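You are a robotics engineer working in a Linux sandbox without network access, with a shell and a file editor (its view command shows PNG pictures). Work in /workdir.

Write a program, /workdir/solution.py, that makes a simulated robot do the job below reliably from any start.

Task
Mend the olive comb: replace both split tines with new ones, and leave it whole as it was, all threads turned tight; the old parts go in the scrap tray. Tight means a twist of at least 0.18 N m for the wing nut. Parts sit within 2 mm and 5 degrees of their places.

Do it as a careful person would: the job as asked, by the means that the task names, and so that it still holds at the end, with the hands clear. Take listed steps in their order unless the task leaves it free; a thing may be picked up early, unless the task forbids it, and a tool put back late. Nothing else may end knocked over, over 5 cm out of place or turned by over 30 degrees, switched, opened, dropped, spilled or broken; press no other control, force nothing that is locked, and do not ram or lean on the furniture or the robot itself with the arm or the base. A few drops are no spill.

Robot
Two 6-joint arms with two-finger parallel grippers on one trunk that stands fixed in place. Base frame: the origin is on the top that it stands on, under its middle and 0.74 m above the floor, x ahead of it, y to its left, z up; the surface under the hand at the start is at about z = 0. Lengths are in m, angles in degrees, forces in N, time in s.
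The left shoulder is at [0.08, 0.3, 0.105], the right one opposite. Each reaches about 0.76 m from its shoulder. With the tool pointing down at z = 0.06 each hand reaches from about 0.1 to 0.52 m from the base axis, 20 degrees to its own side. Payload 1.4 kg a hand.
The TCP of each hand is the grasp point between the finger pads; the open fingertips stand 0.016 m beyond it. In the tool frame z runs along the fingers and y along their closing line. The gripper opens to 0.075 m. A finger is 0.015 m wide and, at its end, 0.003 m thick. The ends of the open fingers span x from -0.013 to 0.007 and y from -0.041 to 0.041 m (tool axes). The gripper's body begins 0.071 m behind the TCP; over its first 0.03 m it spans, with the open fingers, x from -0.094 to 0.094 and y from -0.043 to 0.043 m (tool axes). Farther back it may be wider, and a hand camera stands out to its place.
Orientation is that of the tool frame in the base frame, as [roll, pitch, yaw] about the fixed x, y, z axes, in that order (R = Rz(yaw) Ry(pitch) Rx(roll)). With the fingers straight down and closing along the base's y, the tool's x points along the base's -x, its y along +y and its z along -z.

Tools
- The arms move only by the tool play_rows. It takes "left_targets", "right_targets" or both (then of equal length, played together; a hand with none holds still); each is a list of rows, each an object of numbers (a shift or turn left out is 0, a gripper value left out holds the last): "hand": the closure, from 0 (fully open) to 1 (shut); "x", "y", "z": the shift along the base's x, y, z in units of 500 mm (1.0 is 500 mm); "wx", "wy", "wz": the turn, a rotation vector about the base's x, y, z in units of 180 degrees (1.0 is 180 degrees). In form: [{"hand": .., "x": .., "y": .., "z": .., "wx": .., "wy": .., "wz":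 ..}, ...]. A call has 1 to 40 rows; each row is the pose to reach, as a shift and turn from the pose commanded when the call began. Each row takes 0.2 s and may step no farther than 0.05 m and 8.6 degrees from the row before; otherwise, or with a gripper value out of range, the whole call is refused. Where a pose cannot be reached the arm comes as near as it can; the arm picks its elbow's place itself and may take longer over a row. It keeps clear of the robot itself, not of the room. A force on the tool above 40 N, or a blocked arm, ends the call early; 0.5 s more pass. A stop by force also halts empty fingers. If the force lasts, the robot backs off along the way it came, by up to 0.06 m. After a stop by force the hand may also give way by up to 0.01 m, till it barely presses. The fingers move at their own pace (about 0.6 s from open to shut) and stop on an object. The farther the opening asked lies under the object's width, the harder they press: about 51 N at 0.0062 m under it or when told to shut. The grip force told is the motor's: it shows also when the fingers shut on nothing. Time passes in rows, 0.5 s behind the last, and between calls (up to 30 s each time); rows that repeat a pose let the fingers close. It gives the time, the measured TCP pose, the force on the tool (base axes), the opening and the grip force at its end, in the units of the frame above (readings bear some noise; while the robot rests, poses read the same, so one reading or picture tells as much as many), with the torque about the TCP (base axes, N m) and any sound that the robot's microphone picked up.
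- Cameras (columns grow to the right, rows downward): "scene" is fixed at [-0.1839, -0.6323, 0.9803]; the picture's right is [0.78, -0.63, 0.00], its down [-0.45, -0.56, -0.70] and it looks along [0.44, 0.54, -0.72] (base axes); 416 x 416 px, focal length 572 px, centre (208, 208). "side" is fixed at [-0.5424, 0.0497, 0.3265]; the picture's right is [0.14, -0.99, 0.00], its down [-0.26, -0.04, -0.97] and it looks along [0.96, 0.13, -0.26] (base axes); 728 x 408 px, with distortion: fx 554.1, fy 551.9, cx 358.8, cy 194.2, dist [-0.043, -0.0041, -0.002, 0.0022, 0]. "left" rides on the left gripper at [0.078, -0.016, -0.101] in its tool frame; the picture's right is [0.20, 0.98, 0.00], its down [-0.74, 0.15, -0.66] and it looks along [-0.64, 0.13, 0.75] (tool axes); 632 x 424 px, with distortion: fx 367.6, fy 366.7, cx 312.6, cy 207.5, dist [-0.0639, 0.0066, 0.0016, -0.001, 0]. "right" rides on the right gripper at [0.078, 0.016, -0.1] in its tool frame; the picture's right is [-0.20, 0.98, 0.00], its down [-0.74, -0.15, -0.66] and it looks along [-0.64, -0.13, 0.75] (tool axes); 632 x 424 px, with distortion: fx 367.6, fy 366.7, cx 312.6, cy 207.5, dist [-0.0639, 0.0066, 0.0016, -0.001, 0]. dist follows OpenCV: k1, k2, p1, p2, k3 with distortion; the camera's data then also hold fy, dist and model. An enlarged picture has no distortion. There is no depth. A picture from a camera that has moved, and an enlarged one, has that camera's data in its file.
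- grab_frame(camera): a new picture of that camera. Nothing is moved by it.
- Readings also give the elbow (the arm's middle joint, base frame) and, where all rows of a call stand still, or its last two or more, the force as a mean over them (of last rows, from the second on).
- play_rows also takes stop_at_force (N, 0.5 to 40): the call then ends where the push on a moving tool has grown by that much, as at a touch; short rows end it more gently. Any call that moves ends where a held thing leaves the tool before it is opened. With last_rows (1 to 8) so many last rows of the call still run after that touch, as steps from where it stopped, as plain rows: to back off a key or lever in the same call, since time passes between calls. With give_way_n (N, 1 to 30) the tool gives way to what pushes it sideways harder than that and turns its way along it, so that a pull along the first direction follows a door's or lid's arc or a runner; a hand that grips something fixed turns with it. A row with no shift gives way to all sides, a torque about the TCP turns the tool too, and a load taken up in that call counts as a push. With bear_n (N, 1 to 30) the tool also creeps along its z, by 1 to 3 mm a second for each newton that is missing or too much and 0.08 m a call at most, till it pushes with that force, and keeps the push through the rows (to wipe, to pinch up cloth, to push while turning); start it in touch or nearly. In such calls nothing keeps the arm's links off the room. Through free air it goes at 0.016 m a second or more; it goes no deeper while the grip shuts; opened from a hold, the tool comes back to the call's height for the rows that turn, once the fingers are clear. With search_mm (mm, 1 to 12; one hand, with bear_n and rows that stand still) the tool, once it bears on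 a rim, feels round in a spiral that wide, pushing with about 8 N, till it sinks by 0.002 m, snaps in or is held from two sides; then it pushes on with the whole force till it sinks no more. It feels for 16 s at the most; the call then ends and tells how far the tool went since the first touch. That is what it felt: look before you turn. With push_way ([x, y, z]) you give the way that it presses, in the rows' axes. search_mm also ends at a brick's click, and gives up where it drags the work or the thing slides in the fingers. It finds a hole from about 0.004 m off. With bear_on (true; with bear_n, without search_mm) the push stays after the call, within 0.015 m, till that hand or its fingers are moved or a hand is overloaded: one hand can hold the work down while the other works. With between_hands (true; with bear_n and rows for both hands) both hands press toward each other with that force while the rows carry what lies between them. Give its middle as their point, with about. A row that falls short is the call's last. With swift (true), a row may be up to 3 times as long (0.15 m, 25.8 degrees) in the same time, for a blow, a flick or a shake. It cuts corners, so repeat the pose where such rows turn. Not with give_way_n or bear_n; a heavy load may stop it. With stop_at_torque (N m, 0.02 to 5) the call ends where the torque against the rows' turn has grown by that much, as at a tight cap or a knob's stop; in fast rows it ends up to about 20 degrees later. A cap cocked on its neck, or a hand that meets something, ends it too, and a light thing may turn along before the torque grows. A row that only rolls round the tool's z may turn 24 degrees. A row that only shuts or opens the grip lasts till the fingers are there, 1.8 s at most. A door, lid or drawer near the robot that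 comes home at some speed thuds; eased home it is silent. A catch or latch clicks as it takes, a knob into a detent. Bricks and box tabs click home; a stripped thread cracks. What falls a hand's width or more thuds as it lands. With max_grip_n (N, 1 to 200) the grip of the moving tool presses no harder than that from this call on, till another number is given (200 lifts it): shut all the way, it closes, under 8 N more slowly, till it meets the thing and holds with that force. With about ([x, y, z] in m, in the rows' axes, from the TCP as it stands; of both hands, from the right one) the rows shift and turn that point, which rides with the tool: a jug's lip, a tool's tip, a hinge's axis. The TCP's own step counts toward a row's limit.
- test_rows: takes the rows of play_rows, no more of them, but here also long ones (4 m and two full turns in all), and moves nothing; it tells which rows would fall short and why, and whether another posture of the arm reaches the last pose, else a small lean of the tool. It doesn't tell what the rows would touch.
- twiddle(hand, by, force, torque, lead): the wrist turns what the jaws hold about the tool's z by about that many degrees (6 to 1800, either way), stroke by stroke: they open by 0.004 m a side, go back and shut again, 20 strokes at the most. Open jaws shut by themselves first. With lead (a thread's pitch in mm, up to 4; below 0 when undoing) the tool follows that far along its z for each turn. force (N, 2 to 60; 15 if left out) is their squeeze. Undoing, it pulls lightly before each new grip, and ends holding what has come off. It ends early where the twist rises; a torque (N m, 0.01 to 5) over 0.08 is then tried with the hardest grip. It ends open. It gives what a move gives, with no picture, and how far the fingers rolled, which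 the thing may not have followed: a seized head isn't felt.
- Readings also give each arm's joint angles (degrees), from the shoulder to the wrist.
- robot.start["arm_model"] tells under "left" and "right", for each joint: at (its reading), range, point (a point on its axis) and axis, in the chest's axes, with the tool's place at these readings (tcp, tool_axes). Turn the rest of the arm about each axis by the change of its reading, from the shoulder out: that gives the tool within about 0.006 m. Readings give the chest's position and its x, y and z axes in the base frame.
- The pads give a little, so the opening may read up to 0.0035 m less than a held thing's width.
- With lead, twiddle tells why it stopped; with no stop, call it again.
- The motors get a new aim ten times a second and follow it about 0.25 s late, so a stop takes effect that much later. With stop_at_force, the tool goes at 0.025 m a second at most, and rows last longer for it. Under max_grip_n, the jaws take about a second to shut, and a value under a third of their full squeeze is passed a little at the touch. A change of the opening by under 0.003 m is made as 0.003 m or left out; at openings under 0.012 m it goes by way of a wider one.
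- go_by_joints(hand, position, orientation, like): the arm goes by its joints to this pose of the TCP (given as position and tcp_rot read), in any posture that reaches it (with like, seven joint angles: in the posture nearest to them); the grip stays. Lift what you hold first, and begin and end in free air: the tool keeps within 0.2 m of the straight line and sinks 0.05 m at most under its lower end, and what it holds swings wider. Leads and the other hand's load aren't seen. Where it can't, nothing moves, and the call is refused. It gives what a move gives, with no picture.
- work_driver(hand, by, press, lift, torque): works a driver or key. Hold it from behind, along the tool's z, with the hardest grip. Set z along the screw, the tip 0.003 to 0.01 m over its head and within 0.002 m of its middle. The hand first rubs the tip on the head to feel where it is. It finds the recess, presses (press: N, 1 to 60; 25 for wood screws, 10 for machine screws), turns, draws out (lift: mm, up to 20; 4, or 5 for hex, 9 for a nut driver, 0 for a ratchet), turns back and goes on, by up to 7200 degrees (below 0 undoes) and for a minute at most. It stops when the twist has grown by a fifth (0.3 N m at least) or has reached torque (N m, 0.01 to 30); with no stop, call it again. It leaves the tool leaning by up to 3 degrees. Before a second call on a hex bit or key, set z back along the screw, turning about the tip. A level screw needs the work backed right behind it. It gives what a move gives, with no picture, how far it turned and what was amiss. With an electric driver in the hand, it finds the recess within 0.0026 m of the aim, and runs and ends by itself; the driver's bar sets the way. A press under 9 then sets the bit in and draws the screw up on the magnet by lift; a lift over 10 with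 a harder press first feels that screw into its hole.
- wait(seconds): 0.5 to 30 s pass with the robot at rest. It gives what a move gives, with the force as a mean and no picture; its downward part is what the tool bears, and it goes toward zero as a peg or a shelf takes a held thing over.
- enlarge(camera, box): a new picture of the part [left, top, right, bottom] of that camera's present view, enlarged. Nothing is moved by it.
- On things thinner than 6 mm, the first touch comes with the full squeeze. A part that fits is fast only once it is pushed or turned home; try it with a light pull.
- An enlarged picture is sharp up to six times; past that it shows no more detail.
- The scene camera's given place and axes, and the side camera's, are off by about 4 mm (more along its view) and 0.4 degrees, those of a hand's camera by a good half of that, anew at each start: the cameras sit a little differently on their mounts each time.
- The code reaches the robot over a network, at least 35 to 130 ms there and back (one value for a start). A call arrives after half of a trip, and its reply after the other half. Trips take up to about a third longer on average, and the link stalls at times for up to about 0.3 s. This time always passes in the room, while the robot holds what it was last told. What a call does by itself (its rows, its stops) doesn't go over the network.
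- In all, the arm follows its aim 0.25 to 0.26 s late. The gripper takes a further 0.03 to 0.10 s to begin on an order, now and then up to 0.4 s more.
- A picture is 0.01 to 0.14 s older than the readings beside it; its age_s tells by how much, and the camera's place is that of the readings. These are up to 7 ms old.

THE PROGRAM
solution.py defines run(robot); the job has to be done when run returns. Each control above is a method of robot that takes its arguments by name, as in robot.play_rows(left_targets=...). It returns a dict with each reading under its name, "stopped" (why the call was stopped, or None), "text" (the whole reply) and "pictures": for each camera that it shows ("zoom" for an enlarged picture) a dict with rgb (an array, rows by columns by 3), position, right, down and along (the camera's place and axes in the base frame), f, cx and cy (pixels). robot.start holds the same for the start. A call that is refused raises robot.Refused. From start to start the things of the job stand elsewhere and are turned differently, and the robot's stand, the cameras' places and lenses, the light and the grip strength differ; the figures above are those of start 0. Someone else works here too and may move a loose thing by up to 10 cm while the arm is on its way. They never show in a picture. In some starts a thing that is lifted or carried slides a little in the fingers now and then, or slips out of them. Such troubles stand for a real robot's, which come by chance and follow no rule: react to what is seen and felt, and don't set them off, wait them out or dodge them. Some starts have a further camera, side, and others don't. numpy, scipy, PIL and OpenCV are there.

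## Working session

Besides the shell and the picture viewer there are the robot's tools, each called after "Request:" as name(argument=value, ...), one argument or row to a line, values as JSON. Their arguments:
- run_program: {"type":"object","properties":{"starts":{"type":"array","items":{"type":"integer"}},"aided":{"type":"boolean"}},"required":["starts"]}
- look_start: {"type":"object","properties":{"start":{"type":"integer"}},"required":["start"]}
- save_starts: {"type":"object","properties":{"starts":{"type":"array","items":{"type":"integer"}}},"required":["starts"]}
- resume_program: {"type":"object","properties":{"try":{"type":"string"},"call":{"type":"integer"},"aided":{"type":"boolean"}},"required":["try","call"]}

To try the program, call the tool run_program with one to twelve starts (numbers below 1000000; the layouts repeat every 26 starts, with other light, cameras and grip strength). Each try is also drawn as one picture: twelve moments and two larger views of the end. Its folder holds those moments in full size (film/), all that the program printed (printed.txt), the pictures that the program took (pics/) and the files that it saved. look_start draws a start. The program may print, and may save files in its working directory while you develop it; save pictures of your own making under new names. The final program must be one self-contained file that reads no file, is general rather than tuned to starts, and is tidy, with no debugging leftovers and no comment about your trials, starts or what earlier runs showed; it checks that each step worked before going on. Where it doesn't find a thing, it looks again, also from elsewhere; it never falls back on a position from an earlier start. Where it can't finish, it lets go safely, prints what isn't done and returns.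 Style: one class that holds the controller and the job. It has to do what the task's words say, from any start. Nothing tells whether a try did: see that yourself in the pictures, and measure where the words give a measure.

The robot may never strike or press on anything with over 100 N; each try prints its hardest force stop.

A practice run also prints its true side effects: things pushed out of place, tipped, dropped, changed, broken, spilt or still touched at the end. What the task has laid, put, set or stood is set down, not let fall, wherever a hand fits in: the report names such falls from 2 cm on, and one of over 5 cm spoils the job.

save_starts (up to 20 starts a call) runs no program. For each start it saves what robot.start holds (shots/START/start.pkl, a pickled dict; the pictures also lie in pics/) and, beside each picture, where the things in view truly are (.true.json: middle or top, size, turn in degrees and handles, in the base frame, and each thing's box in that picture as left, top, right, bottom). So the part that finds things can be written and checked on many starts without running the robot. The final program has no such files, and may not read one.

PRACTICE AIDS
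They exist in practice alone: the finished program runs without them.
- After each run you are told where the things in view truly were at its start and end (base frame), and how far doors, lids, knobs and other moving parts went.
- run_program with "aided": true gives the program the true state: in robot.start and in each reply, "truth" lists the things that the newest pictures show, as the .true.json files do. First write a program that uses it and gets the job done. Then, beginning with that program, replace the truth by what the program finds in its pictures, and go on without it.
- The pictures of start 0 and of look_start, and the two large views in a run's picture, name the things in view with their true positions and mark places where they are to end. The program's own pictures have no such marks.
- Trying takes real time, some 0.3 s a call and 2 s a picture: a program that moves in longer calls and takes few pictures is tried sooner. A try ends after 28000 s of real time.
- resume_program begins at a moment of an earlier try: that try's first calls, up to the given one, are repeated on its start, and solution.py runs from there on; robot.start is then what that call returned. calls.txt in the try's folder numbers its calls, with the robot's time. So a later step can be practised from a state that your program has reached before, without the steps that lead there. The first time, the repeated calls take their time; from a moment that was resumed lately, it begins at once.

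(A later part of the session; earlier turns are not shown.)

```bash
cd /workdir && cat src/a_geom.py src/b_shapes.py
```

```text
"""Mend the olive comb: nuts off, keeper bar off, swap the split tines, bar on, nuts tight.

Lengths are in millimetres and angles in degrees; poses are 4 x 4 matrices, and most helpers
take whole arrays of them. Things are found by matching solid models to the pictures, and every
motion is planned against those models.
"""
from functools import lru_cache, partial
from types import SimpleNamespace as Record

import cv2
import numpy as np
from numpy.linalg import inv, norm
from scipy.optimize import least_squares
from scipy.sparse.csgraph import dijkstra
from scipy.spatial import Delaunay
from scipy.spatial.distance import cdist
from scipy.spatial.transform import Rotation

# ---------------------------------------------------------------------------------- geometry

RAD = np.pi / 180
EYE = np.eye(4)


def move(x=0.0, y=0.0, z=0.0):
    shift = np.stack(np.broadcast_arrays(x, y, z), -1)
    pose = np.tile(EYE, shift.shape[:-1] + (1, 1))
    pose[..., :3, 3] = shift
    return pose


def spin(axis, angle):
    i, j = {"x": (1, 2), "y": (2, 0), "z": (0, 1)}[axis]
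    pose = np.tile(EYE, np.shape(angle) + (1, 1))
    pose[..., i, i] = pose[..., j, j] = np.cos(np.radians(angle))
    pose[..., j, i] = np.sin(np.radians(angle))
    pose[..., i, j] = -pose[..., j, i]
    return pose


def planar(x, y, yaw):
    return move(x, y) @ spin("z", yaw)


def from_vector(vector):
    """The pose with this shift and rotation vector."""
    vector = np.asarray(vector, float)
    pose = move(*vector[..., :3].T)
    pose[..., :3, :3] = Rotation.from_rotvec(vector[..., 3:] * RAD).as_matrix()
    return pose


def to_vector(pose):
    turn = Rotation.from_matrix(pose[..., :3, :3]).as_rotvec() / RAD
    return np.concatenate([pose[..., :3, 3], turn], -1)


def difference(start, end):
    """Shift and rotation vector, in base axes, from one pose to another."""
    vector = to_vector(end @ inv(start))
    vector[..., :3] = end[..., :3, 3] - start[..., :3, 3]
    return vector


def eased(steps):
    """Shares of a way that is so many steps long, with half a step at either end."""
    count = max(int(np.ceil(steps)), 1)
    return np.minimum((np.arange(count + 1) + 0.5) / count, 1)


def line(start, end, step=20.0, turn=7.0):
    """Poses along the straight way to end, at most so far apart."""
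    way = difference(start, end)
    parts = from_vector(eased(max(norm(way[:3]) / step, norm(way[3:]) / turn))[:, None] * way)
    parts[:, :3, :3] = parts[:, :3, :3] @ start[:3, :3]
    parts[:, :3, 3] += start[:3, 3]
    return parts


def is_near(start, end, shift, turn):
    way = difference(start, end)
    return norm(way[:3]) < shift and norm(way[3:]) < turn


def apply(pose, points):
    """Points (rows) taken through one pose or through each of many."""
    points = np.asarray(points, float)
    shift = pose[..., :3, 3] if points.ndim == 1 else pose[..., None, :3, 3]
    return points @ np.swapaxes(pose[..., :3, :3], -1, -2) + shift


def wrap(angle, period=360):
    return (angle + period / 2) % period - period / 2


def yaw_of(pose):
    return np.arctan2(pose[..., 1, 0], pose[..., 0, 0]) / RAD


def lean_of(pose):
    return np.arccos(np.clip(pose[..., 2, 2], -1, 1)) / RAD


def flatten(pose):
    return planar(pose[0, 3], pose[1, 3], yaw_of(pose))


def grid(*axes):
    """Every combination of the values given, as one flat array for each."""
    return [values.ravel().astype(float) for values in np.meshgrid(*axes, indexing="ij")]


def shortest_path(lengths, linked):
    """Nodes on a way from node 0 to node 1, testing only the links that it would use."""
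    for _ in range(70):
        totals, before = dijkstra(lengths, indices=0, return_predecessors=True)
        if not np.isfinite(totals[1]):
            break
        path = [1]
        while path[0]:
            path.insert(0, before[path[0]])
        blocked = [(i, j) for i, j in zip(path, path[1:]) if not linked(i, j)]
        if not blocked:
            short = [0]
            while short[-1] != 1:
                short.append(next(j for j in path[::-1] if linked(short[-1], j)))
            return short
        for i, j in blocked:
            lengths[i, j] = lengths[j, i] = np.inf
    return None


def spread(shift, turn, frame=EYE):
    """Covariance of a small motion with these deviations along and about a frame's axes."""
    axes = frame[:3, :3]
    lever = np.cross(np.eye(3), frame[:3, 3]) @ axes * RAD
    carry = np.block([[axes, lever], [np.zeros((3, 3)), axes]])
    deviation = np.r_[np.broadcast_to(shift, 3), np.broadcast_to(turn, 3)]
    return carry @ np.diag(deviation ** 2.0) @ carry.T


# -------------------------------------------------------------------------------------- arms

SIDES = {"left": 1, "right": -1}
BASES = {hand: np.array([60.0, 300 * side, 105]) for hand, side in SIDES.items()}
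LOWEST = np.array([-146, -87, 8, -87.6, -84, -117])
HIGHEST = np.array([146, 117, 173, 87.6, 84, 117])
HOME = np.array([0, 10, 90, 80, 0, 0])
UPPER_ARM, FOREARM, FOREARM_BEND = 264, np.hypot(245, 60), np.arctan2(60, 245)
WRIST_TO_TOOL = move(166.3, 0, -44) @ spin("y", 90)
DOWNWARD = spin("x", 180)
WIDEST = 75
LAG = np.array([0.2, 0.45, 0.4, 0.27, 0.3, 0.3])  # a joint stops so far short of its command
STIFFNESS = np.array([1.4, 1.4, 1.4, 0.175, 0.175, 0.12])  # N m for a degree
NIP = move(1, 0, 10)  # the point between the fingertips at which parts are held


def link_frames(base, joints):
    """Frames of the six links and of the tool."""
    q = np.moveaxis(np.asarray(joints, float), -1, 0)
    steps = [move(20) @ spin("y", q[1]), move(z=UPPER_ARM) @ spin("y", q[2] - 90),
             move(245, 0, 60) @ spin("y", q[3]), move(74) @ spin("z", q[4]), spin("x", q[5]),
             WRIST_TO_TOOL]
    frames = [move(*base) @ spin("z", q[0])]
    for step in steps:
        frames.append(frames[-1] @ step)
    return frames


def forward(base, joints):
    return link_frames(base, joints)[-1]


def inverse(base, poses):
    """Joint angles for tool poses; the elbow is straight where a pose is too far."""
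    wrist = poses @ inv(WRIST_TO_TOOL)
    x, y, z = np.moveaxis(wrist[..., :3, 3] - base, -1, 0)
    swing = np.arctan2(y, x) / RAD
    axes = spin("z", -swing) @ wrist
    pitch = np.arctan2(-axes[..., 2, 0], axes[..., 0, 0])
    out, up = np.hypot(x, y) - 20 - 74 * np.cos(pitch), z + 74 * np.sin(pitch)
    cosine = (out ** 2 + up ** 2 - UPPER_ARM ** 2 - FOREARM ** 2) / (2 * UPPER_ARM * FOREARM)
    bend = np.arccos(np.clip(cosine, -1, 1))
    shoulder = np.arctan2(out, up) - np.arctan2(FOREARM * np.sin(bend),
                                                UPPER_ARM + FOREARM * np.cos(bend))
    elbow = bend + FOREARM_BEND
    return np.stack([swing, shoulder / RAD, elbow / RAD,
                     wrap((pitch - shoulder - elbow) / RAD + 90),
                     np.arcsin(np.clip(axes[..., 1, 0], -1, 1)) / RAD,
                     np.arctan2(-axes[..., 1, 2], axes[..., 1, 1]) / RAD], -1)


def true_base(hand, offsets):
    """The base of an arm whose joints are off, but whose tool is read truly in the home posture."""
    read, turned = forward(BASES[hand], [HOME, HOME + offsets])[:, :3, 3]
    return BASES[hand] + read - turned


def strain(joints):
    """How far the joints' commands must lead for the tool to press down with one newton."""
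    nudged = forward(np.zeros(3), joints[..., None, :] + 0.01 * np.eye(7, 6)) @ NIP
    return (nudged[..., 6:, 2, 3] - nudged[..., :6, 2, 3]) / (10 * RAD) / STIFFNESS


def grip_pose(height, tilt):
    """The tool holding an upright part at this height, with the camera's side lowered by tilt."""
    return move(z=height) @ spin("y", tilt) @ DOWNWARD @ inv(NIP)


def joint_room(joints):
    """Degrees left to the nearest joint limit or to a stretched elbow."""
    room = np.minimum(joints - LOWEST, HIGHEST - joints).min(-1)
    return np.minimum(room, joints[..., 2] - 28)


def cramp(joints):
    """Degrees by which the arm is folded up beyond the postures in which it is read well."""
    beyond = [-12 - joints[..., 1], joints[..., 2] - 130, np.abs(joints[..., 4]) - 40]
    return np.clip(beyond, 0, None).sum(0)


def joint_distance(a, b):
    """Rough length of the hand's way between two postures."""
    return norm((a - b) * [6, 6, 5, 3.5, 3, 1.5], axis=-1)


def joint_line(a, b, step):
    steps = max(joint_distance(a, b), 3 * np.abs(b - a)[3:].sum(), 3 * abs((b - a)[1:4].sum()))
    return a + eased(steps / step)[:, None] * (b - a)


def beads(start, end, radius, count):
    return np.c_[np.linspace(start, end, count), np.full(count, radius)]


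# Spheres (x, y, z, radius) that cover each link, in its own frame.
LINK_SPHERES = [
    beads((0, 0, -70), (20, 0, 0), 48, 3),
    beads((0, 0, 45), (0, 0, 220), 37, 6),
    np.vstack([[(0, 0, 0, 50), (20, 0, 55, 50)], beads((70, 0, 60), (205, 0, 60), 36, 5)]),
    np.array([(0, 0, 0, 45), (45, 0, 35, 38)]),
    np.array([(0, 0, 60, 45), (0, 0, 0, 38)]),
    beads((26, 0, 0), (60, 0, 0), 37, 2),
]
# Sections of a finger in the tool frame: z, back x, front x, inner and outer distance from the pad.
FINGER_SECTIONS = np.array([
    (-45.7, -53.2, 6.9, 2.8, 21.6), (-13.3, -30.3, 7.0, 0.9, 8.0), (-3.3, -21.1, 6.6, 0.25, 6.2),
    (13.7, -5.6, 6.6, 0.0, 3.2), (15.3, -3.4, 6.7, 0.0, 2.6)])


@lru_cache
def hand_spheres(hand, opening):
    """Points on the fingers and spheres on their slides, the palm and the camera."""
    finger = []
    for z in np.linspace(-45.7, 15.3, 15):
        back, front, inner, outer = (np.interp(z, FINGER_SECTIONS[:, 0], FINGER_SECTIONS[:, k])
                                     for k in range(1, 5))
        finger += [(x, outer, z, 0) for x in np.linspace(back, front, int(front - back) // 8 + 2)]
        finger += [(x, y, z, 0) for x in (back, front) for y in (inner, (inner + outer) / 2)]
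    finger += [(x, y, -58 if x < -62 else -53, 6) for x in range(-88, 3, 10) for y in (8, 20)]
    finger = np.array(finger) + [0, opening / 2, 0, 0]
    palm = np.stack(grid(np.linspace(-82, -4, 6), np.linspace(-33, 33, 5), [-79], [12]), -1)
    side = -SIDES[hand]
    camera = np.vstack([beads((0, 8 * side, -122), (66, 16 * side, -122), 9, 6),
                        [(87, 18 * side, -111, 26)]])
    return np.vstack([finger, finger * [1, -1, 1, 1], palm, camera])


def lowest_point(hand, poses):
    """The height of a hand's lowest point, with its tool at each of some poses."""
    body = hand_spheres(hand, 20)[::-3]
    return (poses[..., 2, :3] @ body[:, :3].T + poses[..., 2, 3:] - body[:, 3]).min(-1)


# ------------------------------------------------------------------------------------ shapes

TABLE, WOOD, GREEN, ORANGE, WHITE, BRASS, STEEL, HOLE, BROWN, FINGER, HIDDEN = range(11)
# Each material's log(red / green) and log(blue / green), less those of the table.
TINTS = np.array([(0, 0), (0.17, -0.36), (-0.75, -0.35), (0.62, -1.2), (-0.05, -0.02),
                  (0.15, -0.85), (-0.1, 0.12), (0, 0), (0.32, -0.2), (-0.03, 0.08), (0, 0)])

TINE_PLACES = (-60, -36, -12, 12, 36, 60)  # along the comb, from the middle of its head
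STUD_PLACES = (-105, 105)
SPARE_PLACES = (-25, 25)
TINE_SEAT, BAR_SEAT, NUT_SEAT, STUD_TOP = 12, 30, 41.7, 51  # heights over the table
THREAD_END = 49.5  # the height at which a nut leaves its thread
SPARE_SEAT, TRAY_FLOOR = 8, 4
PEG, TINE_LENGTH, TINE_AREA, PITCH = 14, 92, 850, 1.25
LYING = move(z=6.3) @ spin("y", 94.5) @ move(z=-46)  # a tine on the table
# The attitudes in which a part can come to rest on the table, with its length along x.
RESTS = {"tine": [LYING], "split": [LYING], "bar": [EYE, move(z=17) @ spin("x", 90)],
         "nut": (move(z=[0, 21.9, 14, 8.7, 8.7]) @ spin("x", [0, 180, 122, 90, 90])
                 @ spin("z", [0, 0, 0, 16, -16]))}
FAR = 30  # gaps wider than this are not told apart


def loft(lower, upper, material):
    """The convex solid between two like polygons, as face planes and edges."""
    lower, upper = np.asarray(lower, float), np.asarray(upper, float)
    n = len(lower)
    i, j = np.arange(n), (np.arange(n) + 1) % n
    corners = np.vstack([lower, upper])
    middle = corners.mean(0)
    caps = [np.cross(end[n // 3] - end[0], end[-(n // 3)] - end[0]) for end in (lower, upper)]
    normals = np.vstack([np.cross(upper[j] - lower, upper - lower[j]), *caps])
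    on_face = np.vstack([(lower + upper + lower[j] + upper[j]) / 4, lower[0], upper[0]])
    normals *= (np.sign(((on_face - middle) * normals).sum(1)) / norm(normals, axis=1))[:, None]
    return Record(normals=normals, levels=(normals * on_face).sum(1), material=material,
                  starts=np.vstack([corners, lower]), ends=np.vstack([lower[j], upper[j], upper]),
                  faces=(np.r_[i, i, i], np.r_[i * 0 + n, i * 0 + n + 1, (i - 1) % n]),
                  middle=middle, radius=norm(corners - middle, axis=1).max())


def rectangle(x0, x1, y0, y1, z):
    return np.array([(x0, y0, z), (x1, y0, z), (x1, y1, z), (x0, y1, z)], float)


def cuboid(half_x, half_y, z0, z1, material):
    return loft(*(rectangle(-half_x, half_x, -half_y, half_y, z) for z in (z0, z1)), material)


def lathe(profile, material, pose=EYE):
    """Solids of revolution about a pose's z, from pairs of radius and height."""
    angles = np.arange(32) * np.pi / 16
    rings = [apply(pose, np.c_[1.003 * r * np.cos(angles), 1.003 * r * np.sin(angles),
                               np.full(32, z)]) for r, z in profile]
    return [loft(rings[k], rings[k + 1], material) for k in range(len(rings) - 1)
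            if profile[k + 1][1] > profile[k][1]]


def holes(radius, top, places):
    return [lathe([(radius, top - 1), (radius, top + 0.02)], HOLE, move(x))[0] for x in places]


def finger_solids(opening):
    solids = []
    for side in (-1, 1):
        cuts = [rectangle(back, front, side * (opening / 2 + inner), side * (opening / 2 + outer), z)
                for z, back, front, inner, outer in FINGER_SECTIONS]
        solids += [loft(a, b, FINGER) for a, b in zip(cuts, cuts[1:])]
    return solids


def hand_cover(opening):
    """Solids a little larger than what a hand's camera sees of its own gripper."""
    solids = [loft(*(rectangle(-100, 14, -65, 65, z) for z in (-100, -60)), HIDDEN)]
    for side in (-1, 1):
        inner, pad = side * (opening / 2 - 1), side * opening / 2
        solids.append(loft(rectangle(-8, 8, inner, pad + 4.5 * side, 17),
                           rectangle(-85, 9, inner, pad + 26 * side, -62), HIDDEN))
    return solids


def border(half_x, half_y):
    along = np.linspace(-0.9, 0.9, 7)
    sides = [np.c_[along * half_x, np.full(7, half_y)], np.c_[np.full(7, half_x), along * half_y]]
    return np.vstack(sides + [-side for side in sides])


def probes(inside, outside, material, weight, pose):
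    """Rows of a point, a material and how much it counts for or against a thing to see it there."""
    return np.vstack([np.c_[apply(pose, np.c_[points, np.zeros(len(points))]),
                            np.full((len(points), 2), (material, share * weight / len(points)))]
                      for points, share in ((inside, 1), (outside, -1))])


def patch(half_x, half_y, around, material, weight, pose):
    inside = np.stack(grid(np.linspace(-0.9, 0.9, 7), np.linspace(-0.8, 0.8, 4)), -1)
    return probes(inside * [half_x, half_y], border(half_x + around, half_y + around),
                  material, weight, pose)


def box_spheres(boxes):
    """Spheres that fill rounded boxes."""
    spheres = []
    for box in boxes:
        axes = [np.linspace(mid - half, mid + half, int(np.ceil(half / 5)) + 1)
                for mid, half in zip(box[:3], box[3:6])]
        spheres.append(np.stack(grid(*axes, [box[6]]), -1))
    return np.vstack(spheres)


def make_shapes():
    """For each kind of thing: solids to see it by, boxes to keep clear of, probes to find it by.

    A box is a row of its middle, its half sizes and a radius that swells and rounds it.
    """
    along = move(z=13.3) @ spin("y", 90)
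    body = [cuboid(122, 24, 0, 26, WOOD), *holes(4.3, 26, TINE_PLACES),
            *lathe([(12.3, 122), (12.3, 135)], BRASS, along),
            *lathe([(10.5, 135), (10.5, 147), (12, 175), (12, 230), (8, 238)], WOOD, along)]
    for x in STUD_PLACES:
        body += lathe([(4, 26), (4, 50), (3.3, STUD_TOP)], STEEL, move(x))
    bar = [cuboid(119.9, 16.9, 0.1, 11.7, GREEN), *holes(6.8, 11.7, TINE_PLACES),
           *holes(4.6, 11.7, STUD_PLACES)]
    tine = [(3, 0), (4, 2), (4, PEG), (8.5, PEG), (8.5, 18), (6, 18), (6, 46.6), (2.83, 89.4),
            (1.55, TINE_LENGTH)]
    tine_boxes = [(0, 0, 27, 0, 0, 21, 6), (0, 0, 16, 6.5, 6.5, 0, 2), (0, 0, 56, 0, 0, 10, 5.2),
                  (0, 0, 73, 0, 0, 8, 4), (0, 0, 85, 0, 0, 4, 3)]
    wing = np.array([(6, 0), (19.5, 13.2), (19.7, 17), (19, 21.2), (12.7, 21.9), (6, 9.9)])
    nut = lathe([(8.7, 0), (7.5, 12.1)], BRASS) + holes(4.25, 12.1, [0])
    nut += [loft(*(np.c_[side * wing[:, 0], np.full(6, y), wing[:, 1]] for y in (-2.4, 2.4)), BRASS)
            for side in (-1, 1)]
    rim = [(0, side * 78, 14, 64, 1, 13, 1) for side in (-1, 1)]
    rim += [(side * 63, 0, 14, 1, 79, 13, 1) for side in (-1, 1)]
    board = loft(rectangle(-210, 210, -97, -94, 1), rectangle(-210, 210, 52, 55, 264), WHITE)
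    steps = [(0, -86 + 0.567 * z, z, 200, 0, 0, 12) for z in range(8, 265, 12)]
    upright = move(z=52) @ spin("y", 90)
    table = {
        "body": (body, [(0, 0, 13, 122, 24, 13, 0), (174, 0, 13, 52, 0, 0, 12.5)]
                 + [(x, 0, 36, 0, 0, 11, 4) for x in STUD_PLACES],
                 np.vstack([patch(122, 24, 16, WOOD, 0.6, move(z=18)),
                            patch(50, 8, 16, WOOD, 1, move(187, 0, 15))])),
        "bar": (bar, [(0, 0, 6, 120, 17, 6, 0)], patch(120, 17, 12, GREEN, 2, move(z=11))),
        "tine": (lathe(tine, ORANGE), tine_boxes, patch(34, 2, 11, ORANGE, 0.4, upright)),
        "split": (lathe(tine, WHITE), tine_boxes, patch(34, 2, 11, WHITE, 0.2, upright)),
        "nut": (nut, [(0, 0, 6, 3, 3, 0.5, 5.5), (0, 0, 15, 17.5, 0, 4.5, 2.4)],
                patch(15, 3, 13, BRASS, 0.2, move(z=12))),
        "block": ([cuboid(50, 22, 0, 22, BROWN), *holes(4.3, 22, SPARE_PLACES)],
                  [(0, 0, 11, 50, 22, 11, 0)], patch(50, 22, 16, BROWN, 0.6, move(z=18))),
        "tray": ([cuboid(64.5, 79.5, 27, 28, STEEL)], rim + [(0, 0, 2, 64, 79, 2, 0)],
                 probes(border(63, 78), np.vstack([border(30, 45), border(92, 107)]),
                        STEEL, 1, move(z=27))),
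        "leaflet": ([board], steps + [(0, 30, 50, 210, 67, 50, 0), (0, 78, 130, 210, 19, 130, 0)],
                    patch(210, 151, 18, WHITE, 1, move(0, -22, 132) @ spin("x", 60.5))),
    }
    return {kind: Record(solids=solids, boxes=np.array(boxes, float), probes=points,
                         spheres=None if kind == "leaflet" else box_spheres(boxes))
            for kind, (solids, boxes, points) in table.items()}


SHAPES = make_shapes()
POLE = np.vstack([beads((0, 0, 5), (0, 0, 45), 64, 2), beads((0, 0, 90), (-380, 0, 900), 42, 22)])
FIXTURES = np.array([(0, 0, 20, 0, 0, 25, 60), (-20, 0, 140, 20, 0, 60, 32),
                     (-120, 0, 380, 70, 0, 180, 32),
                     (60, 300, 0, 40, 104, 4, 0), (60, -300, 0, 40, 104, 4, 0)], float)
LOAD_SPACE = np.array([(0, 0, 55, 125, 20, 55, 0)])  # holds all that the comb or the block carries
OWN_BOXES = [np.array([(8, 0, -50, 8, 0, 50, 46)]), np.array([(0, 0, 132, 0, 0, 132, 36)])]


def near_boxes(spheres, boxes):
    """Which spheres come within FAR of the space that the boxes span."""
    extent = boxes[:, 3:6] + boxes[:, 6:]
    low, high = (boxes[:, :3] - extent).min(0), (boxes[:, :3] + extent).max(0)
    near = np.ones(len(spheres), bool)
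    for axis in range(3):
        near &= (np.abs(spheres[:, axis] - (low + high)[axis] / 2) - spheres[:, 3]
                 < (high - low)[axis] / 2 + FAR)
    return near


def moved(pose, spheres):
    """Spheres taken through a pose; columns after the third are kept."""
    return np.c_[apply(pose, spheres[:, :3]), spheres[:, 3:]]


def lower_gaps(least, spheres, boxes):
    """Lower each set's least gap to that from the boxes; a sphere's fifth column names its set."""
    spheres = spheres[near_boxes(spheres, boxes)]
    beyond = [np.abs(spheres[:, axis, None] - boxes[:, axis]) - boxes[:, 3 + axis] for axis in range(3)]
    outside = np.sqrt(sum(np.maximum(part, 0) ** 2 for part in beyond))
    gaps = outside + np.minimum(np.maximum.reduce(beyond), 0) - boxes[:, 6]
    np.minimum.at(least, spheres[:, 4].astype(int), gaps.min(1) - spheres[:, 3])


def own_gaps(hand, joints):
    """For each posture, the hand's least distance from the base and the upper part of its arm."""
    frames, least = link_frames(BASES[hand], joints), np.full(len(joints), float(FAR))
    body = hand_spheres(hand, 20)
    body = body[body[:, 3] > 2]
    for frame, boxes in zip(frames, OWN_BOXES):
        lower_gaps(least, numbered(apply(inv(frame) @ frames[-1], body[:, :3]), body[:, 3]), boxes)
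    return least


def numbered(points, radii):
    """Sets of spheres as rows of middle, radius and the number of the set."""
    count, each = points.shape[:2]
    return np.c_[points.reshape(-1, 3), np.tile(radii, count), np.repeat(np.arange(count), each)]
```

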